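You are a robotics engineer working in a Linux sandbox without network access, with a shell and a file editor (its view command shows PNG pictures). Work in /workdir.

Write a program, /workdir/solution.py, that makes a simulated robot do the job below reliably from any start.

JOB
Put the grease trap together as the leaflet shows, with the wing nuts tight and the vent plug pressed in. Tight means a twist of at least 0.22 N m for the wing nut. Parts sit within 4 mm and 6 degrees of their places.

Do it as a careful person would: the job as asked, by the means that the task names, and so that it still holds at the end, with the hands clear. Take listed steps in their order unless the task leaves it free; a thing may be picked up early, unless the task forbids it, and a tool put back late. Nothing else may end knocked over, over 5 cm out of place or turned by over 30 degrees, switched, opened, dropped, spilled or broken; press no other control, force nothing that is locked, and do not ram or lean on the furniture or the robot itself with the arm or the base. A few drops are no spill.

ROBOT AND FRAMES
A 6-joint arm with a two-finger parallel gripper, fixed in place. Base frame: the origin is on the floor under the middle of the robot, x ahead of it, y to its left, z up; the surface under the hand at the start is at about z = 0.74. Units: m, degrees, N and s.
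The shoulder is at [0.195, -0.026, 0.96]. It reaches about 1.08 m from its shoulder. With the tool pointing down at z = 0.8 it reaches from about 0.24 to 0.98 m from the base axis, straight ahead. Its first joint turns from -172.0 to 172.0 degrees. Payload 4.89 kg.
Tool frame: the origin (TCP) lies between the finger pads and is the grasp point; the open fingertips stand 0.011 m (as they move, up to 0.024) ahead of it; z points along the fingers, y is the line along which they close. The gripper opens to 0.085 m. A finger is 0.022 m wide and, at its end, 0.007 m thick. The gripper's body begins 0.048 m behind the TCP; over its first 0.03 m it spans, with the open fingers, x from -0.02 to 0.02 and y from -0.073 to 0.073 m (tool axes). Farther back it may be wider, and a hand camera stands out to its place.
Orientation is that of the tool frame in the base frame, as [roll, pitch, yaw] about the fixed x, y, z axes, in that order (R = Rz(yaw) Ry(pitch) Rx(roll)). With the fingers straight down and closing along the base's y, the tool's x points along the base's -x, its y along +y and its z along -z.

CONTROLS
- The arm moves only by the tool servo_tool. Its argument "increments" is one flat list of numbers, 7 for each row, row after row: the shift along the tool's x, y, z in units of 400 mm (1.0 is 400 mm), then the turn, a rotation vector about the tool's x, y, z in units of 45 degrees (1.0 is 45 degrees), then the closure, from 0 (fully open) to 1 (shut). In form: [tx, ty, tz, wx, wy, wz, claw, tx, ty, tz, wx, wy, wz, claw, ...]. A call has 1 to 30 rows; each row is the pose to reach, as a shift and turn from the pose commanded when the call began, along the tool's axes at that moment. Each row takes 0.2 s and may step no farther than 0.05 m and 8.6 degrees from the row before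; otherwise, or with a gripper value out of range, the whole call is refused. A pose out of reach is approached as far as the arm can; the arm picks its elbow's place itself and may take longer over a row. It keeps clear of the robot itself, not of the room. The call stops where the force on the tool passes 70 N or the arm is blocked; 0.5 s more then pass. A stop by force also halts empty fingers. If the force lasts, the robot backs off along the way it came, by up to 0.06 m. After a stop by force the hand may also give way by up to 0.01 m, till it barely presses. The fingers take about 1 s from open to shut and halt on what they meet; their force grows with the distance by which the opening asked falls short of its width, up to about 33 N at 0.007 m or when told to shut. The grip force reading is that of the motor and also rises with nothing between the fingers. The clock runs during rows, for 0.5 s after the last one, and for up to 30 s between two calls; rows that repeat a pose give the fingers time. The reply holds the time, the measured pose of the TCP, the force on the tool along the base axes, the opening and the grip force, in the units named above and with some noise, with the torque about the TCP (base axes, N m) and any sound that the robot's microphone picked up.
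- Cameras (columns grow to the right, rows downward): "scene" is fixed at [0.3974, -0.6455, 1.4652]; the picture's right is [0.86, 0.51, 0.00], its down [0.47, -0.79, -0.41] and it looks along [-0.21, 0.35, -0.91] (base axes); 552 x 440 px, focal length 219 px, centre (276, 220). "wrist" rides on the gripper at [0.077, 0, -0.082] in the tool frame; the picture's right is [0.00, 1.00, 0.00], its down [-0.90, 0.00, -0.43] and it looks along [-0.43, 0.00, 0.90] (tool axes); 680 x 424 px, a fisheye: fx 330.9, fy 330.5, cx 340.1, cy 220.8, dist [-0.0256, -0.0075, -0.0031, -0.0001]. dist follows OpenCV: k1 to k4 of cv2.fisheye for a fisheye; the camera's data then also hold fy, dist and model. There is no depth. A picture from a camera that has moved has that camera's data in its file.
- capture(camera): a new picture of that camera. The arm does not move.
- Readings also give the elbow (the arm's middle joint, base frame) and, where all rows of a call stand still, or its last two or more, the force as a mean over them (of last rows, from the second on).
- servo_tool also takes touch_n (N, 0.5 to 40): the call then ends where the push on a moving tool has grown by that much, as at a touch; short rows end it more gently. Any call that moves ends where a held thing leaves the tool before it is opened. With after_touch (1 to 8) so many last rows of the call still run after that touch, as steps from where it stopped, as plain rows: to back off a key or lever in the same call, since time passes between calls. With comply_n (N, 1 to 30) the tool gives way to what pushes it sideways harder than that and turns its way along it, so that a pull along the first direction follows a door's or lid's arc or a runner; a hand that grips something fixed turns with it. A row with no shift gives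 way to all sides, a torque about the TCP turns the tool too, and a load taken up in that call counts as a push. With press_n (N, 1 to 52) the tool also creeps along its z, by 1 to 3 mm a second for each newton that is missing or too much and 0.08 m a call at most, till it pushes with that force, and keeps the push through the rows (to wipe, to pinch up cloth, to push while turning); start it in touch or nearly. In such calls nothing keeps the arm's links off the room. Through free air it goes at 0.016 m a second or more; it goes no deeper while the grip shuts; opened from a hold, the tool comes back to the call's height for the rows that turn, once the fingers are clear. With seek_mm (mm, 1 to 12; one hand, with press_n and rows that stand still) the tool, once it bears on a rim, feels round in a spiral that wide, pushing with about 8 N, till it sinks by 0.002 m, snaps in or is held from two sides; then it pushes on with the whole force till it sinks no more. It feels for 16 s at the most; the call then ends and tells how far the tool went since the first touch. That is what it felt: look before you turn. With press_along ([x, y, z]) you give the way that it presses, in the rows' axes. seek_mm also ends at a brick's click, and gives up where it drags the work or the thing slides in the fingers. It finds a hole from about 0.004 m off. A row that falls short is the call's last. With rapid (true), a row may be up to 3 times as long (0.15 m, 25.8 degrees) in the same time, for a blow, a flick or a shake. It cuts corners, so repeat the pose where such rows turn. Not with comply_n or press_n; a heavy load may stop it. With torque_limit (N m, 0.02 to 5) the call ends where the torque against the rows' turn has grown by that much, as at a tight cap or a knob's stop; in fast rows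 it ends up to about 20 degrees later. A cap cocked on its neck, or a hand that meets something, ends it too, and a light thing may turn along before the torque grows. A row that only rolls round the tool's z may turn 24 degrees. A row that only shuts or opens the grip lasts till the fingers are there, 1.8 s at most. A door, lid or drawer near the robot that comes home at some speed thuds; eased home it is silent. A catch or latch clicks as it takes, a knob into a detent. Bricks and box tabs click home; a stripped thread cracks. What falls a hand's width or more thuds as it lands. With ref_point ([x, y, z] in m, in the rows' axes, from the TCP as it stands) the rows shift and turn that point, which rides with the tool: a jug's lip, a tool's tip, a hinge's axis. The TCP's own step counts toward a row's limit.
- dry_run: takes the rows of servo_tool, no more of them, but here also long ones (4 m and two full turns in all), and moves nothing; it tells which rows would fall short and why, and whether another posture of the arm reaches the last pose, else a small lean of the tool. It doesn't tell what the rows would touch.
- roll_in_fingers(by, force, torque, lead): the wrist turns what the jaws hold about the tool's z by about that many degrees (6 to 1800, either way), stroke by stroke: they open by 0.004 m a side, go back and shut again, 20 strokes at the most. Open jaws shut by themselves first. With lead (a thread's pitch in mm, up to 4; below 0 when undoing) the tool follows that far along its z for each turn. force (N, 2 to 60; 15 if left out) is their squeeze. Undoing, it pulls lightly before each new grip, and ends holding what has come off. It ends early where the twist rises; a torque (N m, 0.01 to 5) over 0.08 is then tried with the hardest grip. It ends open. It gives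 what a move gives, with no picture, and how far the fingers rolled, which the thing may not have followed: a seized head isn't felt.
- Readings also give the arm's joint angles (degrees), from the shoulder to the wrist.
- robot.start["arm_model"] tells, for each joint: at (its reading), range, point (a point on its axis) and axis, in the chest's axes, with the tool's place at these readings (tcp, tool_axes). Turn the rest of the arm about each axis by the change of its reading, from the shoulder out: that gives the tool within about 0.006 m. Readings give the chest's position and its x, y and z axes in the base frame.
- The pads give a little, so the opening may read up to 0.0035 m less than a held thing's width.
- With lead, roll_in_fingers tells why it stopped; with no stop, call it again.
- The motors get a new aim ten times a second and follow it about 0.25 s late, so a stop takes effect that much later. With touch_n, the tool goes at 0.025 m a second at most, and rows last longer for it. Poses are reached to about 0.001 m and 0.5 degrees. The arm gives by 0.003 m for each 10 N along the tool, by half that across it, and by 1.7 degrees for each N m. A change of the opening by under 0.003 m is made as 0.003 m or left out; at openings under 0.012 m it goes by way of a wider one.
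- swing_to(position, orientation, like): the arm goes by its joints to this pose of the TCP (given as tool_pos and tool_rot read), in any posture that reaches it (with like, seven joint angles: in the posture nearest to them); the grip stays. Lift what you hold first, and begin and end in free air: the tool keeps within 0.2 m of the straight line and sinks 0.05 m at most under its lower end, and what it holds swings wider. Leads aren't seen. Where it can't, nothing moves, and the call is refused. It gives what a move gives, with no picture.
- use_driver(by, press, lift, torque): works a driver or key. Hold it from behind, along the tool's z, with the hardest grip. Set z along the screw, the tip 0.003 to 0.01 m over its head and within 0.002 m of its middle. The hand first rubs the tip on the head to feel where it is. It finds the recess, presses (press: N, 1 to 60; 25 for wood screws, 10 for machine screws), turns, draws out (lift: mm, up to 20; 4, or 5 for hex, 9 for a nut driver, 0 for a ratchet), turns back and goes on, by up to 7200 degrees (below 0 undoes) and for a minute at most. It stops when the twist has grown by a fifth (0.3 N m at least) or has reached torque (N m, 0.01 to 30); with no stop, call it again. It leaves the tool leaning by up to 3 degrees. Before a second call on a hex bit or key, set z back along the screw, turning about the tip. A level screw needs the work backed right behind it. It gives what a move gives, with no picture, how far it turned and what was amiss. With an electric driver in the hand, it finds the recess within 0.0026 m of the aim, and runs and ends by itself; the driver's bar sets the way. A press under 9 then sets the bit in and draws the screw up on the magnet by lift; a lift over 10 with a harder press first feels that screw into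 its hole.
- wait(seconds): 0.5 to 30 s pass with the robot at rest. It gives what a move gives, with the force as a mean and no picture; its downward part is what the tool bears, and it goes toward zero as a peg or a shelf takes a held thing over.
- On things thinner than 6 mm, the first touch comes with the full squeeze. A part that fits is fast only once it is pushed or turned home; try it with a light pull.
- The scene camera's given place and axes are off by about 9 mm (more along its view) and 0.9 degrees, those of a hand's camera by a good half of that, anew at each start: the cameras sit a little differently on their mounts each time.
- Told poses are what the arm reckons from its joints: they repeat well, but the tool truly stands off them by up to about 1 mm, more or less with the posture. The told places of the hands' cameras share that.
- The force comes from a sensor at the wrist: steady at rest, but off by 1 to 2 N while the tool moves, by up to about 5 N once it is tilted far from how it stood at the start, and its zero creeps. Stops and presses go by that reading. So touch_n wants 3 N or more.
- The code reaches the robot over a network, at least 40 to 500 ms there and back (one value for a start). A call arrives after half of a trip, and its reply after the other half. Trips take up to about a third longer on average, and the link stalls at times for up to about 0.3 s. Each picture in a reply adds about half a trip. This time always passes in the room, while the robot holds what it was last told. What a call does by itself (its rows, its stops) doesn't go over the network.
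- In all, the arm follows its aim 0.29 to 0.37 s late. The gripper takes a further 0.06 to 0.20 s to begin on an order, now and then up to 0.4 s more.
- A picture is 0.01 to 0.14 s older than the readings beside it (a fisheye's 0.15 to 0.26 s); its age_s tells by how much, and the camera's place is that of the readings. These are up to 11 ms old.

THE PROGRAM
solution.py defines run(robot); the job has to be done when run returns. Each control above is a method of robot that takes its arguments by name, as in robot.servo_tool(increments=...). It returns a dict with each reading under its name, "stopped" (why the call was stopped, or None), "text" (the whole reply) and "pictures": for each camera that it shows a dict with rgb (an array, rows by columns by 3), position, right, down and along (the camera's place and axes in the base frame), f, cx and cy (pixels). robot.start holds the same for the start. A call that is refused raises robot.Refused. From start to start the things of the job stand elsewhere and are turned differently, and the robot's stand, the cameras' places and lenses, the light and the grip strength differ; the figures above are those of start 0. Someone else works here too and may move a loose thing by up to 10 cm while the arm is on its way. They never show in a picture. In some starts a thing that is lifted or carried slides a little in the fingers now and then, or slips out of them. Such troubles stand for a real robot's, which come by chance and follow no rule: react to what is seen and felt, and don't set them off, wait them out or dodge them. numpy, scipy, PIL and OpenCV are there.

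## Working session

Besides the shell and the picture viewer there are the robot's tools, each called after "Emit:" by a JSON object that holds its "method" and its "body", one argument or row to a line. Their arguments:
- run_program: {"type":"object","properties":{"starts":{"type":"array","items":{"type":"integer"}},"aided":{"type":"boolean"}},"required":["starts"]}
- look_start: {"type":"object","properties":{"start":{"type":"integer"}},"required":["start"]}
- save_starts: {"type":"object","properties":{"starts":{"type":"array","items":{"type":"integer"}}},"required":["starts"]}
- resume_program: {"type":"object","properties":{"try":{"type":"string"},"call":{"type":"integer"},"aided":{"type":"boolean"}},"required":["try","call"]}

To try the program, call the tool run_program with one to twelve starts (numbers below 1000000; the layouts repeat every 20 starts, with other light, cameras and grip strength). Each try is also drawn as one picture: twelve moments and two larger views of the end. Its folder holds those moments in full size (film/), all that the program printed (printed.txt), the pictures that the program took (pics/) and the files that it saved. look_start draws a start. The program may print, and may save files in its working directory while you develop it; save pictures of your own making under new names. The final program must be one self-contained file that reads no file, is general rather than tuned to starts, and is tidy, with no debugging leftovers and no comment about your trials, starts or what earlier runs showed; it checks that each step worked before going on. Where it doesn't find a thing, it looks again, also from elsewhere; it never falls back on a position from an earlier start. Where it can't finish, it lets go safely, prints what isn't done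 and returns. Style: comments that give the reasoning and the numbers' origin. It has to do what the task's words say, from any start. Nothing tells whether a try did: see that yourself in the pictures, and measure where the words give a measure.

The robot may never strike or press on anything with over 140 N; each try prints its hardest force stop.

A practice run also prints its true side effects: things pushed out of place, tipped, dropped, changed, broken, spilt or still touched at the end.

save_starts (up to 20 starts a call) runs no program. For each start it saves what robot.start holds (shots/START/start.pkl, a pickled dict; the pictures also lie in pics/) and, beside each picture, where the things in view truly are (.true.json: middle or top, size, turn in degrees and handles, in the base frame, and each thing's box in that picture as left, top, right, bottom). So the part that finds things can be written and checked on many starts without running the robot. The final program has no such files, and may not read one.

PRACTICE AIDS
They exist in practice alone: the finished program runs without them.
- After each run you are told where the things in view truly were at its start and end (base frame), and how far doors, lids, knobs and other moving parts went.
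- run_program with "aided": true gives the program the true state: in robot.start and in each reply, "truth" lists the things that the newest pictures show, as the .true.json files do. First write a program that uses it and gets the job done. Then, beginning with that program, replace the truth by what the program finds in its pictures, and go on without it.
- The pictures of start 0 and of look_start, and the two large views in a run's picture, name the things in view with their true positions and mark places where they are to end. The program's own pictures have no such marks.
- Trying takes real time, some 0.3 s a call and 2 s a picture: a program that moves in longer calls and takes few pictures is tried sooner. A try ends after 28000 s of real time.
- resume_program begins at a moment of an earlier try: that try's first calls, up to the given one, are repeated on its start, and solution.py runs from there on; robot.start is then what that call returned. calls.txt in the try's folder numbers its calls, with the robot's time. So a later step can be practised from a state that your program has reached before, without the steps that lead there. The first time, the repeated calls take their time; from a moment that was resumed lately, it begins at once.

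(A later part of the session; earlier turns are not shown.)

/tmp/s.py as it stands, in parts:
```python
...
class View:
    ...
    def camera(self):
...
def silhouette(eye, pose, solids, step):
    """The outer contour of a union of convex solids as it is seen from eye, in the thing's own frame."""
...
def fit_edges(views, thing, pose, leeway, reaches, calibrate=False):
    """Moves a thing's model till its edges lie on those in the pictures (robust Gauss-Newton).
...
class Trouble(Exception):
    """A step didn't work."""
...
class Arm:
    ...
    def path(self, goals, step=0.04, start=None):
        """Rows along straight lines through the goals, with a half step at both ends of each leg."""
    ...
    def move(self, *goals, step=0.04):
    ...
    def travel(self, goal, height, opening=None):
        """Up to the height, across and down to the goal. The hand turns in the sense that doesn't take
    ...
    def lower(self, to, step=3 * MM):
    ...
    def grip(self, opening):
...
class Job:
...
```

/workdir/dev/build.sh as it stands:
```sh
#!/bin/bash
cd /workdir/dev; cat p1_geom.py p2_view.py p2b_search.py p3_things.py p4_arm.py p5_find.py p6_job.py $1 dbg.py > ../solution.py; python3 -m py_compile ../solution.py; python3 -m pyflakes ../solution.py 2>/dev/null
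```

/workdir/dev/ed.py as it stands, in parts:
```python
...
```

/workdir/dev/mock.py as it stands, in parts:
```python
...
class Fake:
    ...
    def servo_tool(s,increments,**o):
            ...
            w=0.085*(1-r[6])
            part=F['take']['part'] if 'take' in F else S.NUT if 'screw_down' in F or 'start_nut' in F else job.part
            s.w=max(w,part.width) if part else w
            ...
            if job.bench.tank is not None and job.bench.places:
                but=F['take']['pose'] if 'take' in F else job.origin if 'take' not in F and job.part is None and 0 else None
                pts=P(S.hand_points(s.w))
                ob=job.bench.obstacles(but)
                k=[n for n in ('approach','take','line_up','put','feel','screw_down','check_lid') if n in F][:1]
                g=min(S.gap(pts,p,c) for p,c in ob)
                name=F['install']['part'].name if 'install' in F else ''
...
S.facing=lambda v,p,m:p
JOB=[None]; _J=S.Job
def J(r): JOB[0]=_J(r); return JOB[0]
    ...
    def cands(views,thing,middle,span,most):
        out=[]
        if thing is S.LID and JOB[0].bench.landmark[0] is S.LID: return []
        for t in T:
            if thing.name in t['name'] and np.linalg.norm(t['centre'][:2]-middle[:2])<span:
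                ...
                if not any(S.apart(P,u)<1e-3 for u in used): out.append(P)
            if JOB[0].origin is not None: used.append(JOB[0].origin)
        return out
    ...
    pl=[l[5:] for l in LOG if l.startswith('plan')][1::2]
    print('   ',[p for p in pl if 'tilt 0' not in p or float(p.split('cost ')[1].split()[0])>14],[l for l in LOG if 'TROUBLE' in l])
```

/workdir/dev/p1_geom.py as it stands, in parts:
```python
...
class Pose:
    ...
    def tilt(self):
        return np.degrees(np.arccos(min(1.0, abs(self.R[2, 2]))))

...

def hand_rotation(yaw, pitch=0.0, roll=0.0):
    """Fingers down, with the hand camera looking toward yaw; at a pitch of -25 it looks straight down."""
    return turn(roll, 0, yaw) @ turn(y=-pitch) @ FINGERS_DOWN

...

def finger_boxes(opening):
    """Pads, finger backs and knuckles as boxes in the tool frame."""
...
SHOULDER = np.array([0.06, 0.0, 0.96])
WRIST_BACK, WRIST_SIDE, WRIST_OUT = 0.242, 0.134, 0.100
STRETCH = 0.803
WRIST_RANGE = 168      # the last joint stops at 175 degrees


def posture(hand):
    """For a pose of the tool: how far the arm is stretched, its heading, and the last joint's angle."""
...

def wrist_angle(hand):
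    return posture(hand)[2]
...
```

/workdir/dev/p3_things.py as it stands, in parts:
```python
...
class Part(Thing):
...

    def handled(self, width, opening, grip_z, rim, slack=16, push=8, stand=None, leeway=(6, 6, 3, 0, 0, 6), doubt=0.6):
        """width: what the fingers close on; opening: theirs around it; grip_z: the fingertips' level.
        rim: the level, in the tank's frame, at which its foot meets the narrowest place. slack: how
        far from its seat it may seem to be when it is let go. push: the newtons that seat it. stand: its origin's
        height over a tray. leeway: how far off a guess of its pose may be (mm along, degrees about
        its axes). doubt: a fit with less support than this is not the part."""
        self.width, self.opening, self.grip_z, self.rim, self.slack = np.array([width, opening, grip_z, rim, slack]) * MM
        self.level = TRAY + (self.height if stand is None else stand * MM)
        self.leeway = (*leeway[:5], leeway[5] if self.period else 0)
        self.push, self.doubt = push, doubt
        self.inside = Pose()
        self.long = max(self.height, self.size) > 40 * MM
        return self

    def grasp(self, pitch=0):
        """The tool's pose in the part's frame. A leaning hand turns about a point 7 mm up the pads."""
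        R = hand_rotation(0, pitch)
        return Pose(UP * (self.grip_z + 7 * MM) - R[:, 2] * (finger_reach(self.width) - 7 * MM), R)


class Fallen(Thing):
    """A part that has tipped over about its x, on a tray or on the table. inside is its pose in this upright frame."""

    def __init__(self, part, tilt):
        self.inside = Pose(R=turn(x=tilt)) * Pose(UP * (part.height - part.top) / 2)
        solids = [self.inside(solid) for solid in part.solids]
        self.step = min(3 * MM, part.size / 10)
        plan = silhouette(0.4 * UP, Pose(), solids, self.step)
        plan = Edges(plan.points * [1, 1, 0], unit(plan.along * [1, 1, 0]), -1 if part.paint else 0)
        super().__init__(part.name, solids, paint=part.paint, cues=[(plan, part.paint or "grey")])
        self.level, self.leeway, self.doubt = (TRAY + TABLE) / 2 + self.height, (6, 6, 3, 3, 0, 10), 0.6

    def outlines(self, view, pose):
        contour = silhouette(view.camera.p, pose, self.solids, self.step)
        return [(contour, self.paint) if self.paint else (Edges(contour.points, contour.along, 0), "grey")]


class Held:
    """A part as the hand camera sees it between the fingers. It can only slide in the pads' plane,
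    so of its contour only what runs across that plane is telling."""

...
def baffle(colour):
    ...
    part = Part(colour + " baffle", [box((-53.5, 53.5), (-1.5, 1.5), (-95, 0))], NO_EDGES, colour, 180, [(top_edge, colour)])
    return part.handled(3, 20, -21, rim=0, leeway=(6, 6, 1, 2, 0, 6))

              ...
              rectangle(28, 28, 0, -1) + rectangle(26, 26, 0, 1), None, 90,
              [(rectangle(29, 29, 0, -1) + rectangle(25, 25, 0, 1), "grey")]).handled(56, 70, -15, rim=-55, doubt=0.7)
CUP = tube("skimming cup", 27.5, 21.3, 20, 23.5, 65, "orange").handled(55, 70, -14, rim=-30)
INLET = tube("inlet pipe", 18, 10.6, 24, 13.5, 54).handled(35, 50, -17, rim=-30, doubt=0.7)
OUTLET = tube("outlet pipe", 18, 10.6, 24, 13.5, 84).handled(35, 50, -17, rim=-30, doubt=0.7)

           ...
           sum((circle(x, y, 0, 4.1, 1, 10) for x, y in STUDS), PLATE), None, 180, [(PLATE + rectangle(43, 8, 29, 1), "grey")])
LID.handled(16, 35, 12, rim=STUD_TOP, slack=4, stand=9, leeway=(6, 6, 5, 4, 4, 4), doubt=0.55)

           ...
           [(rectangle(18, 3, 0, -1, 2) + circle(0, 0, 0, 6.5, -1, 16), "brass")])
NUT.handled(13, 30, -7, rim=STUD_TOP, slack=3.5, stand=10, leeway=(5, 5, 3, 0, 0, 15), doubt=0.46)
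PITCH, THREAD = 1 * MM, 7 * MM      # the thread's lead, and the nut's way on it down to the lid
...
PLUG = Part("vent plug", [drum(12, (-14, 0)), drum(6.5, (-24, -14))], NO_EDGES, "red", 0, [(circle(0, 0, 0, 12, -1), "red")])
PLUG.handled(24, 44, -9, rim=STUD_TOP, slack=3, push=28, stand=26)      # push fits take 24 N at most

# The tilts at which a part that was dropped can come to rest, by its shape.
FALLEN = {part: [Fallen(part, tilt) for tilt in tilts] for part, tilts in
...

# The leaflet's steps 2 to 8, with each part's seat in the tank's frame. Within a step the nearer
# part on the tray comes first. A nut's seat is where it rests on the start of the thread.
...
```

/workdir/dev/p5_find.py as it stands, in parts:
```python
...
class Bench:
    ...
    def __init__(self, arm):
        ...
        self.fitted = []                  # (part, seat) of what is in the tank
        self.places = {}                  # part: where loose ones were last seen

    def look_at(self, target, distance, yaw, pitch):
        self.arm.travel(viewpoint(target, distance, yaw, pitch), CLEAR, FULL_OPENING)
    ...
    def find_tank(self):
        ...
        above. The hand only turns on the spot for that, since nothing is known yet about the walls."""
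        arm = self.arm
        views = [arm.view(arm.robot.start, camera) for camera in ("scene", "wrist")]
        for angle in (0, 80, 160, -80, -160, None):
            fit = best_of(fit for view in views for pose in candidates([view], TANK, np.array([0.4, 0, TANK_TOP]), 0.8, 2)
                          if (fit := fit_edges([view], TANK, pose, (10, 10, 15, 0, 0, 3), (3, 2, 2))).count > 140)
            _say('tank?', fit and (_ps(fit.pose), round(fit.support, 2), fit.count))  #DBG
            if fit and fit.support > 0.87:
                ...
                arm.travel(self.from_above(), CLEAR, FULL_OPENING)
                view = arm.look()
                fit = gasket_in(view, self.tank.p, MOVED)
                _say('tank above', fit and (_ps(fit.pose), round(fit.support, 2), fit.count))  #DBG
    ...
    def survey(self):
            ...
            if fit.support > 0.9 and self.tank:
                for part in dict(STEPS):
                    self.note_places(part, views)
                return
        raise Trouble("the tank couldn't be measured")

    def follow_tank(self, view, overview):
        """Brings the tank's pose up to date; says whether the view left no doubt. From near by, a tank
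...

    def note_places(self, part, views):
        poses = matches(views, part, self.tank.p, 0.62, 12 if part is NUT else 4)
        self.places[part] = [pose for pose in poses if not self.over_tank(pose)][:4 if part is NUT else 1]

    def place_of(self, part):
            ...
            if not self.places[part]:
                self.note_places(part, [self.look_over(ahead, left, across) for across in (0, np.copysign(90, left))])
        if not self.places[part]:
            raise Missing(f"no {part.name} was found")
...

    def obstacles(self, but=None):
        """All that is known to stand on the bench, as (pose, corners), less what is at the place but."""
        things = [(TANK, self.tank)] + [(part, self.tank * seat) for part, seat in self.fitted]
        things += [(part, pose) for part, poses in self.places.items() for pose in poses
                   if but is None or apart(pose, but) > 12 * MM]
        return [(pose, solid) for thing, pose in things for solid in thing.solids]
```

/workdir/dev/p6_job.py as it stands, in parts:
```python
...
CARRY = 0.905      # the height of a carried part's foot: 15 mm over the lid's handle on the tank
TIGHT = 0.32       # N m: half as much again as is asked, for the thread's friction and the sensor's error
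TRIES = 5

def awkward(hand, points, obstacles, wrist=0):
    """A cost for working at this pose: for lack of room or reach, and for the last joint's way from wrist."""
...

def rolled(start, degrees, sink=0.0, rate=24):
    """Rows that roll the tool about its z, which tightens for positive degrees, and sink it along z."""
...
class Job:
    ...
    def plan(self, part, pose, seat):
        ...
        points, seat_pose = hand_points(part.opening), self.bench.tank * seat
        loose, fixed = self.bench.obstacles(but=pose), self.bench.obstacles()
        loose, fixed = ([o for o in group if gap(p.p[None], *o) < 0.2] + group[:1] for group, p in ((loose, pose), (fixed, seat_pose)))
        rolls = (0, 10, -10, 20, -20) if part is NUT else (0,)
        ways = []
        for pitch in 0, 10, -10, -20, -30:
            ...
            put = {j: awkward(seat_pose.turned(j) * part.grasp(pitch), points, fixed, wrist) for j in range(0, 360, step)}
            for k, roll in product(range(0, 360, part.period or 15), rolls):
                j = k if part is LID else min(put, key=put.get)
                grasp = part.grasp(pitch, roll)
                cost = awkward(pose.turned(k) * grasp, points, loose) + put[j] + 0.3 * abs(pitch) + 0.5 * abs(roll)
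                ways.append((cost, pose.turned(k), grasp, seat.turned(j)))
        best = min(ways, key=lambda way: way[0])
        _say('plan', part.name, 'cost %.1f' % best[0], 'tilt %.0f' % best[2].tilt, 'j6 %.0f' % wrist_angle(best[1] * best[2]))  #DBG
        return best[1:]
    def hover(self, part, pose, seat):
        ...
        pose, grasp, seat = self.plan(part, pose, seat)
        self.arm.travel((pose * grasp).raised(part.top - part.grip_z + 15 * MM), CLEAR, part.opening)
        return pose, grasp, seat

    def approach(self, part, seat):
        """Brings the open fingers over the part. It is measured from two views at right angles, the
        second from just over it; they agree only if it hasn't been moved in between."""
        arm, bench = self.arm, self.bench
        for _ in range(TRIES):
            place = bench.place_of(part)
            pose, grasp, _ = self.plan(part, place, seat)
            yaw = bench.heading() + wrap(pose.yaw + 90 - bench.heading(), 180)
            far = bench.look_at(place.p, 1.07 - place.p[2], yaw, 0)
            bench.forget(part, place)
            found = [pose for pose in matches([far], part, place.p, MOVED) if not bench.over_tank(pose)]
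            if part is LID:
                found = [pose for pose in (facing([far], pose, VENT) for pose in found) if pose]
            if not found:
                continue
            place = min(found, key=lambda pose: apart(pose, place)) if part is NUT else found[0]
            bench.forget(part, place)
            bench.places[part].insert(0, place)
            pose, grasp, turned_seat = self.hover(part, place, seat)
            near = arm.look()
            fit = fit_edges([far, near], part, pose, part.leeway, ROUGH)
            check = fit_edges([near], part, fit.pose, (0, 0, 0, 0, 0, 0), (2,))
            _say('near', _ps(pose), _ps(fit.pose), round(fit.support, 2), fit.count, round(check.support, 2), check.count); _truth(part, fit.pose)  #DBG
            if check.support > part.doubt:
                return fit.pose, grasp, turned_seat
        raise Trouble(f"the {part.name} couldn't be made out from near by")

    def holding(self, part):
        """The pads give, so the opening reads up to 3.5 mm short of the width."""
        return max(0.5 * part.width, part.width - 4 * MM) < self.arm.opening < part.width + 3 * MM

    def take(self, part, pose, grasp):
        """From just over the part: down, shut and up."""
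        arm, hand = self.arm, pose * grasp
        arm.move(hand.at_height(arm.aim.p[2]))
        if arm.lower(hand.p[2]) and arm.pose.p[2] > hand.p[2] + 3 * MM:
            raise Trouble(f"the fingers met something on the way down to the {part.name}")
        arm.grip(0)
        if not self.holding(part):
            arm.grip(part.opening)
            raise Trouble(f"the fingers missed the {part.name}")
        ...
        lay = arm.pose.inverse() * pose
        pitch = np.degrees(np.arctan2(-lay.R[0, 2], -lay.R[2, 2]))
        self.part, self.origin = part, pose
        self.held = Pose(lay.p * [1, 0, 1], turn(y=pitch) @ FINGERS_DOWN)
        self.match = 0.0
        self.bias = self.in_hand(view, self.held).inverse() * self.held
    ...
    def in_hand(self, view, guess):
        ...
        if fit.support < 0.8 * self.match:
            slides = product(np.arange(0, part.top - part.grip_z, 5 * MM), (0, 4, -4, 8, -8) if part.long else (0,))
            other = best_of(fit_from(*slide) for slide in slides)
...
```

```bash
cd /workdir/dev; cp p1_geom.py old/p1_012c.py; cp p3_things.py old/p3_012c.py; cp p5_find.py old/p5_012c.py; cp p6_job.py old/p6_012c.py
cat > /tmp/e.py <<'EOF'
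import sys; sys.path.insert(0,'/workdir/dev')
from ed import *
between('p1_geom.py','def posture(hand):','def wrist_angle(hand)','''def wrist_joints(hand):
    """For a pose of the tool: the places of the wrist's three bends, from the hand inward, and the arm's heading."""
    first = hand([0, 0, -WRIST_BACK])
    x, y, _ = first - SHOULDER
    heading = np.arctan2(y, x) - np.arcsin(min(1.0, WRIST_SIDE / np.hypot(x, y)))
    left = np.array([-np.sin(heading), np.cos(heading), 0])
    second = first - WRIST_OUT * unit(np.cross(hand.R[:, 2], left))
    return np.array([first, second, second - WRIST_SIDE * left]), np.degrees(heading)


def posture(hand):
    """For a pose of the tool: how far the arm is stretched, its heading, and the last joint's angle."""
    (first, second, third), heading = wrist_joints(hand)
    x, y, _ = (first - second) @ hand.R
    return np.linalg.norm(third - SHOULDER), heading, np.degrees(np.arctan2(y, -x))


''')
edit('p1_geom.py',("WRIST_BACK, WRIST_SIDE, WRIST_OUT = 0.242, 0.134, 0.100\n","WRIST_BACK, WRIST_SIDE, WRIST_OUT = 0.242, 0.134, 0.100\nWRIST_GIRTH = 0.065      # how far the housings stand out around the wrist's joints\n"),
 ('''def hand_rotation(yaw, pitch=0.0, roll=0.0):''','''def hand_rotation(yaw, pitch=0.0):'''),("turn(roll, 0, yaw) @ turn(y=-pitch) @ FINGERS_DOWN","turn(y=-pitch, z=yaw) @ FINGERS_DOWN"),
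 ('''def finger_boxes(opening):''','''def pinch(point, width, yaw, pitch):
    """The tool's pose for a grip of that width on the point, which comes to lie 7 mm up the pads."""
    R = hand_rotation(yaw, pitch)
    return Pose(point - R[:, 2] * (finger_reach(width) - 7 * MM), R)


def finger_boxes(opening):'''),
 ("np.degrees(np.arccos(min(1.0, abs(self.R[2, 2]))))","np.degrees(np.arccos(np.clip(self.R[2, 2], -1, 1)))"))
between('p3_things.py','    def handled(','class Held:','''    def handled(self, width, opening, grip_z, rim, slack=16, push=8, stand=None, leeway=(6, 6, 3, 0, 0, 6),
                doubt=0.6, falls=()):
        """width: what the fingers close on; opening: theirs around it; grip_z: the level of the grip.
        rim: the level, in the tank's frame, at which its foot meets the narrowest place. slack: how far
        from its seat it may seem to be when it is let go. push: the newtons that seat it. stand: its
        origin's height over a tray. leeway: how far off a guess of its pose may be (mm along, degrees
        about its axes). doubt: a fit with less support than this is not the part. falls: the tilts at
        which its shape lets it come to rest once it has tipped over."""
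        self.width, self.opening, self.grip_z, self.rim, self.slack = np.array([width, opening, grip_z, rim, slack]) * MM
        self.level = TRAY + (self.height if stand is None else stand * MM)
        self.leeway = (*leeway[:5], leeway[5] if self.period else 0)
        self.push, self.doubt = push, doubt
        self.long = max(self.height, self.size) > 40 * MM
        self.inside, self.fallen = Pose(), [Fallen(self, tilt) for tilt in falls]
        return self

    def grasp(self, pitch=0):
        """The tool's pose in the part's frame."""
        return pinch(UP * self.grip_z, self.width, 0, pitch)

    def tipping(self):
        """The tilt at which it falls over, for a centre of mass at 0.6 of its height."""
        foot = self.corners[self.corners[:, 2] == -self.height]
        return np.degrees(np.arctan2(foot[:, 1].max(), 0.6 * (self.height + self.top)))


class Fallen(Thing):
    """A part that has tipped over about its x, on a tray or on the table. inside is its pose in this upright frame."""

    def __init__(self, part, tilt):
        self.inside = Pose(R=turn(x=tilt)) * Pose(UP * (part.height - part.top) / 2)
        solids = [self.inside(solid) for solid in part.solids]
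        self.step = min(3 * MM, part.size / 10)
        plan = silhouette(0.4 * UP, Pose(), solids, self.step)
        plan = Edges(plan.points * [1, 1, 0], unit(plan.along * [1, 1, 0]), -1 if part.paint else 0)
        super().__init__(part.name, solids, paint=part.paint, cues=[(plan, part.paint or "grey")])
        self.level, self.leeway, self.doubt = (TRAY + TABLE) / 2 + self.height, (6, 6, 3, 3, 0, 10), 0.6

    def outlines(self, view, pose):
        contour = silhouette(view.camera.p, pose, self.solids, self.step)
        return [(contour, self.paint) if self.paint else (Edges(contour.points, contour.along, 0), "grey")]


''')
between('p3_things.py',"# The tilts at which a part that was dropped","# The leaflet's steps","")
edit('p3_things.py',("part.handled(3, 20, -21,","part.handled(3, 20, -14,"),
 (""""grey")]).handled(56, 70, -15, rim=-55, doubt=0.7)""",""""grey")])
BASKET.handled(56, 70, -8, rim=-55, doubt=0.7, falls=[90])"""),
 (".handled(55, 70, -14, rim=-30)",".handled(55, 70, -7, rim=-30, falls=[87])"),
 ("13.5, 54).handled(35, 50, -17, rim=-30, doubt=0.7)","13.5, 54).handled(35, 50, -10, rim=-30, doubt=0.7, falls=[82])"),
 ("13.5, 84).handled(35, 50, -17, rim=-30, doubt=0.7)","13.5, 84).handled(35, 50, -10, rim=-30, doubt=0.7, falls=[86])"),
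 ("LID.handled(16, 35, 12,","LID.handled(16, 35, 19,"),
 ("NUT.handled(13, 30, -7, rim=STUD_TOP, slack=3.5, stand=10, leeway=(5, 5, 3, 0, 0, 15), doubt=0.46)","NUT.handled(13, 30, 0, rim=STUD_TOP, slack=3.5, stand=10, leeway=(5, 5, 3, 0, 0, 15), doubt=0.46, falls=[90, 117])"),
 ("PLUG.handled(24, 44, -9, rim=STUD_TOP, slack=3, push=28, stand=26)","PLUG.handled(24, 44, -2, rim=STUD_TOP, slack=3, push=28, stand=26, falls=[90])"))
edit('p3_things.py',("falls=[87]","falls=[85]"))

edit('p5_find.py',('''    def note_places(self, part, views):
        poses = matches(views, part, self.tank.p, 0.62, 12 if part is NUT else 4)
        self.places[part] = [pose for pose in poses if not self.over_tank(pose)][:4 if part is NUT else 1]
''','''    def loose(self, views, part, middle, span):
        """Where such a part stands or lies outside the tank, best match first."""
        return [pose for pose in matches(views, [part, *part.fallen], middle, span) if not self.over_tank(pose)]
'''),
('''                for part in dict(STEPS):
                    self.note_places(part, views)
                return
''','''                return self.note_places(views)
'''),
('''    def follow_tank(self''','''    def note_places(self, views):
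        parts = [part for part, _ in STEPS]
        for part in set(parts):
            poses = matches(views, [part], self.tank.p, 0.62, 12 if part is NUT else 4)
            self.places[part] = [pose for pose in poses if not self.over_tank(pose)][:parts.count(part)]
        # The basket goes in early and leaves a level spot on its tray, with room all round.
        self.spare = self.place_of(BASKET).at_height(TRAY).p

    def follow_tank(self'''),
('''                self.note_places(part, [self.look_over(ahead, left, across) for across in (0, np.copysign(90, left))])
''','''                views = [self.look_over(ahead, left, across) for across in (0, np.copysign(90, left))]
                self.places[part] = self.loose(views, part, self.tank.p + turn(z=self.heading()) @ [ahead, left, 0], 0.3)[:1]
'''),
('''        self.places = {}                  # part: where loose ones were last seen
''','''        self.places = {}                  # part: where loose ones were last seen
        self.spare = None                 # a spot on which a part may be set down
'''),
('''    def obstacles(self, but=None):
        """All that is known to stand on the bench, as (pose, corners), less what is at the place but."""
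        things = [(TANK, self.tank)] + [(part, self.tank * seat) for part, seat in self.fitted]
        things += [(part, pose) for part, poses in self.places.items() for pose in poses
                   if but is None or apart(pose, but) > 12 * MM]
        return [(pose, solid) for thing, pose in things for solid in thing.solids]''',
'''    def obstacles(self, near, but=None):
        """The tank and the parts within 0.2 m of near, as (pose, corners), less what is at the place but."""
        things = [(part, self.tank * seat) for part, seat in self.fitted]
        things += [(part, pose) for part, poses in self.places.items() for pose in poses
                   if but is None or apart(pose, but) > 12 * MM]
        things = [(TANK, self.tank)] + [(part, pose) for part, pose in things if gap(near[None], pose, part.corners) < 0.2]
        return [(pose, solid) for thing, pose in things for solid in thing.solids]'''))
edit('p5_find.py',("for part in set(parts):","for part in dict(STEPS):"))

between('p6_job.py','def awkward(','def rolled(','''def room(hand, points, obstacles):
    """The least gap from the hand, given by its points, and the wrist to the obstacles."""
    points, joints = hand(points), wrist_joints(hand)[0]
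    gaps = [min(gap(points, *obstacle), gap(joints, *obstacle) - WRIST_GIRTH) for obstacle in obstacles]
    return min(*gaps, joints[:, 2].min() - WRIST_GIRTH - TRAY)


def awkward(hand, points, obstacles, wrist=0):
    """A cost for working at this pose: for lack of room or reach, and for the last joint's way from wrist."""
    stretch, heading, angle = posture(hand.raised(0.03))
    free = room(hand, points, obstacles) / MM
    # The leaflet and the wall stand behind the kit. So the camera is best kept on the robot's
    # side, and the hand shouldn't lean outward by more than 20 degrees.
    camera_out, _, fingers_out = turn(z=heading)[:, 0] @ hand.R
    return (0.3 * max(0, 15 - free) + 3 * max(0, 5 - free) + 3 * max(0, camera_out) + 100 * max(0, -fingers_out - 0.35)
            + 10 * max(0, stretch - STRETCH) / MM + 0.02 * abs(angle - wrist) + 20 * max(0, abs(angle) - WRIST_RANGE + 4))


def upright_pitch(lay):
    """The hand's pitch at which a part that lies so in the tool frame stands upright."""
    return np.degrees(np.arctan2(-lay.R[0, 2], -lay.R[2, 2]))


''')
between('p6_job.py','        loose, fixed = self.bench.obstacles(but=pose)','        ways = []','''        loose, fixed = self.bench.obstacles(pose.p, but=pose), self.bench.obstacles(seat_pose.p)
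''')
edit('p6_job.py',("for k, roll in product(range(0, 360, part.period or 15), rolls):","for k in range(0, 360, part.period or 15):"),
("grasp = part.grasp(pitch, roll)","grasp = part.grasp(pitch)"),(" + 0.5 * abs(roll)",""),
("'tilt %.0f' % best[2].tilt","'tilt %.0f' % (180 - best[2].tilt)"),
("raised(part.top - part.grip_z + 15 * MM)","raised(part.top - part.grip_z + 22 * MM)"),
("np.arange(0, part.top - part.grip_z, 5 * MM)","np.arange(0, part.top - part.grip_z + 7 * MM, 5 * MM)"),
('''        pitch = np.degrees(np.arctan2(-lay.R[0, 2], -lay.R[2, 2]))
''',''),("turn(y=pitch) @ FINGERS_DOWN)\n        self.match","turn(y=upright_pitch(lay)) @ FINGERS_DOWN)\n        self.match"))
between('p6_job.py','    def approach(','    def holding(','''    def approach(self, part, seat):
        """Brings the open fingers over the part. It is measured from two views at right angles, the
        second from just over it; they agree only if it hasn't been moved in between."""
        arm, bench = self.arm, self.bench
        for _ in range(TRIES):
            place = bench.place_of(part)
            pose, grasp, _ = self.plan(part, upright(place.p, place.yaw), seat)
            yaw = bench.heading() + wrap(pose.yaw + 90 - bench.heading(), 180)
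            far = bench.look_at(place.p, 1.07 - place.p[2], yaw, 0)
            bench.forget(part, place)
            found = bench.loose([far], part, place.p, MOVED)
            if part is LID:
                found = [pose for pose in (facing([far], pose, VENT) for pose in found) if pose]
            if not found:
                continue
            place = min(found, key=lambda pose: apart(pose, place)) if part is NUT else found[0]
            bench.forget(part, place)
            bench.places[part].insert(0, place)
            if self.lies_badly(part, place, seat):
                side = bench.look_at(place.p, 1.0 - place.p[2], bench.heading() + wrap(yaw + 90 - bench.heading(), 180), -10)
                place = next(iter(bench.loose([far, side], part, place.p, 20 * MM)), None)
                if place is None:
                    continue
                if self.lies_badly(part, place, seat):
                    self.set_aside(part, place)
                    continue
            pose, grasp, turned_seat = self.hover(part, place, seat)
            near = arm.look()
            fit = fit_edges([far, near], part, pose, part.leeway, ROUGH)
            check = fit_edges([near], part, fit.pose, (0, 0, 0, 0, 0, 0), (2,))
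            _say('near', _ps(pose), _ps(fit.pose), round(fit.support, 2), fit.count, round(check.support, 2), check.count); _truth(part, fit.pose)  #DBG
            if check.support > part.doubt:
                return fit.pose, grasp, turned_seat
        raise Trouble(f"the {part.name} couldn't be made out from near by")

    def lies_badly(self, part, place, seat):
        """Whether the part has tipped over, or is a nut that leaves the hand no room for a grip on its hub."""
        if part is not NUT or place.tilt > 45:
            return place.tilt > 45
        pose, grasp, _ = self.plan(part, place, seat)
        return room(pose * grasp, hand_points(part.opening), self.bench.obstacles(pose.p, but=pose)) < 4 * MM

    def plan_aside(self, part, pose, opening):
        """The least awkward way to take a part that lies badly and to set it on the spare spot: the
        hand's pose for the first and its rotation for the second. To stand a part up, the hand leans one
        way and then the other. With no room for that, the part is first laid down in a better direction."""
        bench, width = self.bench, 2 * part.size
        points, pitches = hand_points(opening), range(-60, 61, 10)

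        def stances(point, floor, yaws):
            obstacles, found = bench.obstacles(point, but=pose), {}
            for yaw, pitch in product(yaws, pitches):
                hand = pinch(point, width, yaw, pitch)
                lift = max(0, floor + 3 * MM - hand(points)[:, 2].min())      # the fingers grow as they shut
                cost = awkward(hand.raised(lift), points, obstacles) + 0.1 * (lift / MM) ** 2 + 0.1 * abs(pitch)
                found[yaw, pitch] = cost, hand.raised(lift)
            return sorted(found.items(), key=lambda item: item[1][0])

        fallen = pose.tilt > 45
        floor = np.clip(pose(part.corners)[:, 2].min(), TABLE, TRAY)
        takes = stances(pose(UP * part.grip_z), floor, pose.yaw + np.arange(90, 450, 180 if fallen else 15))
        puts = stances(bench.spare + UP * (part.height + part.grip_z), TRAY, range(0, 360, 30))
        best_yaw = next(yaw for (yaw, pitch), _ in puts if pitch == -50)
        ways = []
        for (yaw, pitch), (cost, hand) in takes:
            stands = upright_pitch(hand.inverse() * pose)
            ways += [(cost + more + 15 * ((stands - lean) / part.tipping()) ** 4, hand, down.R) for (_, lean), (more, down) in puts]
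            if fallen and stands > pitch:
                ways.append((cost + 60, hand, hand_rotation(best_yaw, pitch)))
        best = min(ways, key=lambda way: way[0])
        _say('aside', 'cost %.1f' % best[0], _ps(pose), _ps(best[1]), _ps(Pose(R=best[2])), 'tilt after %.0f' % (Pose(R=best[2]) * best[1].inverse() * pose).tilt); _truth(part, pose)  #DBG
        return best[1:]

    def set_aside(self, part, pose):
        """Takes the part by its widest side and sets it down on the spare spot, to be taken anew from there."""
        arm, bench = self.arm, self.bench
        opening = 2 * part.size + 16 * MM
        hand, R = self.plan_aside(part, pose, opening)
        arm.travel(hand.raised(opening), LEANING, opening)
        self.shut_on(part, hand, opening)
        bench.forget(part, pose)
        held = arm.pose.inverse() * pose
        corners = Pose(R=R)(held(part.corners))
        down = Pose(bench.spare - [*corners.mean(0)[:2], corners[:, 2].min()], R)
        bench.places[part].insert(0, down * held)
        arm.move(arm.aim.raised(20 * MM), step=5 * MM)
        arm.travel(down.raised(20 * MM), LEANING)
        arm.lower(down.p[2] - 5 * MM, 2 * MM)
        arm.grip(opening)
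        arm.move(arm.aim.at_height(LEANING))

    def shut_on(self, part, hand, opening):
        """From just over the part: down to the hand's pose, and shut."""
        arm = self.arm
        arm.move(hand.at_height(arm.aim.p[2]))
        if arm.lower(hand.p[2]) and arm.pose.p[2] > hand.p[2] + 3 * MM:
            raise Trouble(f"the fingers met something on the way down to the {part.name}")
        arm.grip(0)
        if arm.opening < 0.5 * part.width:
            arm.grip(opening)
            raise Trouble(f"the fingers missed the {part.name}")

''')
between('p6_job.py','''        """From just over the part: down, shut and up."""''','        view = arm.look()\n        # The pads','''        arm = self.arm
        self.shut_on(part, pose * grasp, part.opening)
        if not self.holding(part):
            arm.grip(part.opening)
            raise Trouble(f"the {part.name} sits badly between the fingers")
''')
edit('p6_job.py',("TIGHT = 0.32","LEANING = 1.0      # the height at which a hand that leans far over passes everything with its camera\nTIGHT = 0.32"))
EOF
python3 /tmp/e.py && ./build.sh; grep -n "grip_z\|\.tilt" p*.py | grep -v DBG; cat shots.py; time python3 mock.py 0 3
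```

```text
p3_things.py:34:    def handled(self, width, opening, grip_z, rim, slack=16, push=8, stand=None, leeway=(6, 6, 3, 0, 0, 6),
p3_things.py:36:        """width: what the fingers close on; opening: theirs around it; grip_z: the level of the grip.
p3_things.py:42:        self.width, self.opening, self.grip_z, self.rim, self.slack = np.array([width, opening, grip_z, rim, slack]) * MM
p3_things.py:52:        return pinch(UP * self.grip_z, self.width, 0, pitch)
p6_job.py:76:        self.arm.travel((pose * grasp).raised(part.top - part.grip_z + 22 * MM), CLEAR, part.opening)
p6_job.py:116:        if part is not NUT or place.tilt > 45:
p6_job.py:117:            return place.tilt > 45
p6_job.py:137:        fallen = pose.tilt > 45
p6_job.py:139:        takes = stances(pose(UP * part.grip_z), floor, pose.yaw + np.arange(90, 450, 180 if fallen else 15))
p6_job.py:140:        puts = stances(bench.spare + UP * (part.height + part.grip_z), TRAY, range(0, 360, 30))
p6_job.py:218:            slides = product(np.arange(0, part.top - part.grip_z + 7 * MM, 5 * MM), (0, 4, -4, 8, -8) if part.long else (0,))
import pickle,json,glob,numpy as np,types
def build(*parts):
    m=types.ModuleType('S'); exec(''.join(open(f'/workdir/dev/{p}.py').read() for p in parts),m.__dict__); return m
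def shot(s):
    st=pickle.load(open(f'/workdir/shots/{s}/start.pkl','rb')); T={}
    for f in glob.glob(f'/workdir/shots/{s}/pics/*.true.json'):
        j=json.load(open(f))
        for t in (j if isinstance(j,list) else j['things']): T[(t['name'],tuple(t['centre']))]=t
    return st,list(T.values())Traceback (most recent call last):
  File "/workdir/dev/mock.py", line 73, in <module>
    R=Fake(st); t=time.time(); S.run(R)
                               ~~~~~^^^
  File "<string>", line 1438, in run
  File "<string>", line 1397, in install
  File "<string>", line 1097, in approach
  File "<string>", line 889, in look_at
  File "<string>", line 771, in travel
  File "<string>", line 747, in run
  File "<string>", line 704, in send
  File "/workdir/dev/mock.py", line 43, in servo_tool
    ob=job.bench.obstacles(but)
  File "<string>", line 1009, in obstacles
TypeError: 'NoneType' object is not subscriptable

real	0m1.294s
user	0m0.958s
sys	0m0.251s
```

```bash
cd /workdir/dev; cat > /tmp/e.py <<'EOF'
import sys; sys.path.insert(0,'/workdir/dev')
from ed import *
edit('mock.py',("ob=job.bench.obstacles(but)","ob=job.bench.obstacles(P.p,but)"),
("but=F['take']['pose'] if 'take' in F else job.origin if 'take' not in F and job.part is None and 0 else None","but=F['take']['pose'] if 'take' in F else F['set_aside'].get('down',F['set_aside']['pose']) if 'set_aside' in F else None\n                if 'set_aside' in F and 'held' in F['set_aside']: but=job.bench.places[F['set_aside']['part']][0]"),
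("part=F['take']['part'] if 'take' in F else","part=F['take']['part'] if 'take' in F else F['set_aside']['part'] if 'set_aside' in F else"),
("('approach','take',","('set_aside','approach','take',"),
("g=min(S.gap(pts,p,c) for p,c in ob)","g=S.room(P,S.hand_points(s.w),ob)"),
("        out=[]\n        if thing is S.LID","        out=[]\n        if isinstance(thing,S.Fallen): return []\n        if thing is S.NUT and JOB[0].bench.spare is not None and np.linalg.norm(middle[:2]-JOB[0].bench.spare[:2])<0.02: return [S.upright(middle,20)]\n        if thing is S.LID"),
("if 'TROUBLE' in l","if 'TROUBLE' in l or 'aside' in l"),
("            if JOB[0].origin is not None: used.append(JOB[0].origin)","            if JOB[0].origin is not None: used.append(JOB[0].origin)"),
("JOB=[None]; _J=S.Job","JOB=[None]; _J=S.Job; _sa=_J.set_aside\ndef set_aside_(self,part,pose): _sa(self,part,pose); used.append(pose)\n_J.set_aside=set_aside_"))
EOF
python3 /tmp/e.py; (python3 mock.py 0 10 > m0.txt 2>&1 &  python3 mock.py 10 20 > m1.txt 2>&1; wait); cat m0.txt m1.txt
```

```text
The grease trap is put together.
0 t 999 calls 319 pics 63 cpu 56 [(('strainer basket', 'put'), 0), (('skimming cup', 'put'), 1), (('inlet pipe', 'put'), -1), (('wing nut', 'put'), 3), (('wing nut',), -1), (('wing nut', 'screw_down'), 3)] []
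    ['blue baffle cost 7.6 tilt 10 j6 55', 'inlet pipe cost 33.2 tilt 20 j6 134', 'wing nut cost 53.5 tilt 0 j6 63'] ['aside cost 3.0    tilt after 10']
The grease trap is put together.
1 t 996 calls 319 pics 63 cpu 55 [(('strainer basket', 'put'), 0), (('skimming cup', 'put'), 1), (('inlet pipe', 'put'), 3), (('wing nut', 'put'), 3), (('wing nut',), -1), (('wing nut', 'screw_down'), 3)] []
    ['inlet pipe cost 13.4 tilt 10 j6 5', 'wing nut cost 79.1 tilt 30 j6 140'] ['aside cost 7.0    tilt after 10']
The grease trap is put together.
2 t 943 calls 304 pics 61 cpu 50 [(('strainer basket', 'put'), 0), (('skimming cup', 'put'), 1), (('inlet pipe', 'put'), 3), (('wing nut', 'put'), 3), (('wing nut',), -1), (('wing nut', 'screw_down'), 3)] []
    ['inlet pipe cost 13.4 tilt 10 j6 -6', 'wing nut cost 10.8 tilt 20 j6 -30'] []
Stopped, as no wing nut was found. Not done: wing nut, wing nut, vent plug.
3 t 731 calls 223 pics 59 cpu 34 [(('strainer basket', 'put'), 0), (('skimming cup', 'put'), 1), (('wing nut', 'put'), 3), (('wing nut',), -1), (('wing nut', 'screw_down'), 3)] []
    [] []
The grease trap is put together.
4 t 944 calls 304 pics 61 cpu 47 [(('strainer basket', 'put'), 0), (('skimming cup', 'put'), 1), (('inlet pipe', 'put'), 3), (('wing nut', 'put'), 3), (('wing nut',), -1), (('wing nut', 'screw_down'), 3)] []
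    ['inlet pipe cost 13.8 tilt 10 j6 3'] []
Stopped, as no wing nut was found. Not done: wing nut, wing nut, wing nut, vent plug.
5 t 595 calls 182 pics 55 cpu 26 [(('strainer basket', 'put'), 0), (('skimming cup', 'put'), 1), (('wing nut', 'put'), 3), (('wing nut',), 0), (('wing nut', 'screw_down'), 3)] []
    [] []
The grease trap is put together.
6 t 944 calls 304 pics 61 cpu 48 [(('strainer basket', 'put'), 0), (('skimming cup', 'put'), 1), (('wing nut', 'put'), 3), (('wing nut',), -1), (('wing nut', 'screw_down'), 3)] []
    [] []
Stopped, as no vent plug was found. Not done: vent plug.
7 t 969 calls 301 pics 67 cpu 46 [(('strainer basket', 'put'), 0), (('skimming cup', 'put'), 1), (('inlet pipe', 'put'), 2), (('wing nut', 'put'), 3), (('wing nut',), -1), (('wing nut', 'screw_down'), 3)] []
    ['inlet pipe cost 22.2 tilt 10 j6 -13'] []
The grease trap is put together.
8 t 963 calls 308 pics 61 cpu 37 [(('strainer basket', 'put'), 0), (('skimming cup', 'put'), 1), (('wing nut', 'put'), 3), (('wing nut',), -1), (('wing nut', 'screw_down'), 3)] []
    [] []
The grease trap is put together.
9 t 953 calls 306 pics 61 cpu 35 [(('strainer basket', 'put'), 0), (('skimming cup', 'put'), 1), (('wing nut', 'put'), 3), (('wing nut',), -1), (('wing nut', 'screw_down'), 3)] []
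    ['lid cost 7.5 tilt 10 j6 -120'] []
The grease trap is put together.
10 t 938 calls 304 pics 61 cpu 49 [(('strainer basket', 'put'), 0), (('skimming cup', 'put'), 1), (('wing nut', 'put'), 3), (('wing nut',), -1), (('wing nut', 'screw_down'), 3)] []
    [] []
The grease trap is put together.
11 t 953 calls 306 pics 61 cpu 50 [(('strainer basket', 'put'), 0), (('skimming cup', 'put'), 1), (('wing nut', 'put'), 3), (('wing nut',), -1), (('wing nut', 'screw_down'), 3)] []
    [] []
The grease trap is put together.
12 t 942 calls 305 pics 61 cpu 48 [(('strainer basket', 'put'), 0), (('skimming cup', 'put'), 1), (('wing nut', 'put'), 3), (('wing nut',), -1), (('wing nut', 'screw_down'), 3)] []
    [] []
Stopped, as no vent plug was found. Not done: vent plug.
13 t 961 calls 299 pics 67 cpu 48 [(('strainer basket', 'put'), 0), (('skimming cup', 'put'), 1), (('wing nut', 'put'), 3), (('wing nut',), -1), (('wing nut', 'screw_down'), 3)] []
    ['wing nut cost 9.0 tilt 10 j6 88'] []
Stopped, as no wing nut was found. Not done: wing nut, wing nut, wing nut, vent plug.
14 t 608 calls 184 pics 55 cpu 27 [(('strainer basket', 'put'), 0), (('skimming cup', 'put'), 1), (('inlet pipe', 'put'), 3), (('wing nut', 'put'), 3), (('wing nut',), -1), (('wing nut', 'screw_down'), 3)] []
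    ['inlet pipe cost 13.3 tilt 10 j6 7'] []
The grease trap is put together.
15 t 994 calls 317 pics 63 cpu 53 [(('strainer basket', 'put'), 0), (('skimming cup', 'put'), 1), (('wing nut', 'put'), 3), (('wing nut',), -1), (('wing nut', 'screw_down'), 3)] []
    ['wing nut cost 71.2 tilt 30 j6 -156'] ['aside cost 5.3    tilt after 10']
The grease trap is put together.
16 t 962 calls 307 pics 61 cpu 50 [(('strainer basket', 'put'), 0), (('skimming cup', 'put'), 1), (('inlet pipe', 'put'), 2), (('wing nut', 'put'), 3), (('wing nut',), -1), (('wing nut', 'screw_down'), 3)] []
    ['blue baffle cost 7.4 tilt 10 j6 61', 'inlet pipe cost 20.5 tilt 10 j6 -8'] []
The grease trap is put together.
17 t 949 calls 305 pics 61 cpu 45 [(('strainer basket', 'put'), 0), (('skimming cup', 'put'), 1), (('wing nut', 'put'), 3), (('wing nut',), -1), (('wing nut', 'screw_down'), 3)] []
    ['vent plug cost 3.8 tilt 10 j6 -3'] []
The grease trap is put together.
18 t 950 calls 307 pics 61 cpu 37 [(('strainer basket', 'put'), 0), (('skimming cup', 'put'), 1), (('wing nut', 'put'), 3), (('wing nut',), -1), (('wing nut', 'screw_down'), 3)] []
    [] []
The grease trap is put together.
19 t 965 calls 308 pics 61 cpu 36 [(('strainer basket', 'put'), 0), (('skimming cup', 'put'), 1), (('wing nut', 'put'), 3), (('wing nut',), -1), (('wing nut', 'screw_down'), 3)] []
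    [] []
```

```bash
cd /workdir/dev; python3 - <<'EOF'
from shots import *
for n in range(20):
    st,T=shot(n); print(n,[t['centre'][:2] for t in T if 'tank' in t['name']],end='; ')
EOF
cat > x3.py <<'EOF'

_main = run
def run(robot):
    tank = [t for t in robot.start['truth'] if 'tank' in t['name']][0]['centre']
    k = [i for i, c in enumerate([(0.528, 0.494), (0.692, -0.055), (0.557, 0.006)]) if np.linalg.norm(tank[:2] - np.array(c)) < 0.003]
    if not k: return _main(robot)
    rng = np.random.default_rng(k[0] + 10); job = Job(robot); arm, bench = job.arm, job.bench
    bench.survey(); seats = dict(STEPS)
    job.install(BASKET, seats[BASKET])
    nuts = [s for p, s in STEPS if p is NUT]
    for part in [CUP, OUTLET, INLET, LID, NUT, NUT, NUT, PLUG]:
        seat = nuts.pop(0) if part is NUT else seats[part]
        try:
            if part is not LID:
                pose, grasp, _ = job.approach(part, seat)
                opening = 2 * part.size + 16 * MM; pts = hand_points(opening); obs = bench.obstacles(pose.p, but=pose)
                hand = min((pinch(pose(UP * (part.grip_z + (0.004 if part is NUT else 0))), 2 * part.size, pose.yaw + y, 30) for y in ((90, 270) if part is NUT else range(0, 360, 30))), key=lambda h: awkward(h, pts, obs))
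                arm.travel(hand.raised(0.05), LEANING, opening); job.shut_on(part, hand, opening); held = arm.pose.inverse() * pose
                spot = np.r_[pose.p[:2], TRAY] if part in (NUT, PLUG) else bench.spare
                obs = bench.obstacles(spot, but=pose); ways = []
                for y in range(0, 360, 20):
                    R = hand_rotation(y, -45); c = Pose(R=R)(held(part.corners)); d = Pose(spot - [*c.mean(0)[:2], c[:, 2].min()], R)
                    ways.append((awkward(d, pts, obs) + rng.uniform(0, 25), d))
                down = min(ways, key=lambda w: w[0])[1]
                arm.move(arm.aim.raised(0.02), step=0.005); arm.travel(down.raised(0.02), LEANING); arm.lower(down.p[2] - 0.005, 0.002); arm.grip(opening); arm.move(arm.aim.at_height(LEANING))
                bench.forget(part, pose); bench.places[part].insert(0, upright(spot + UP * 0.03))
                _say('LAID', part.name, _ps(down * held))
            if part is NUT:
                pose, grasp, ts = job.approach(part, seat); job.take(part, pose, grasp); job.put(ts); _say('NUT ON')
            else:
                job.install(part, seat)
        except Trouble as e:
            _say('TROUBLE!!', e); job.recover()
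    job.finish(); arm.look()
EOF
./build.sh x3.py
```

```text
0 [[0.356, -0.631]]; 1 [[0.389, -0.623]]; 2 [[0.528, 0.494]]; 3 [[0.696, 0.004]]; 4 [[0.586, -0.273]]; 5 [[0.646, -0.116]]; 6 [[0.456, 0.483]]; 7 [[0.656, -0.209]]; 8 [[0.638, -0.103]]; 9 [[0.542, 0.472]]; 10 [[0.557, 0.006]]; 11 [[0.436, 0.476]]; 12 [[0.692, -0.055]]; 13 [[0.623, -0.426]]; 14 [[0.557, -0.512]]; 15 [[0.543, 0.062]]; 16 [[0.473, -0.542]]; 17 [[0.464, 0.538]]; 18 [[0.642, -0.249]]; 19 [[0.723, 0.061]]; 
```

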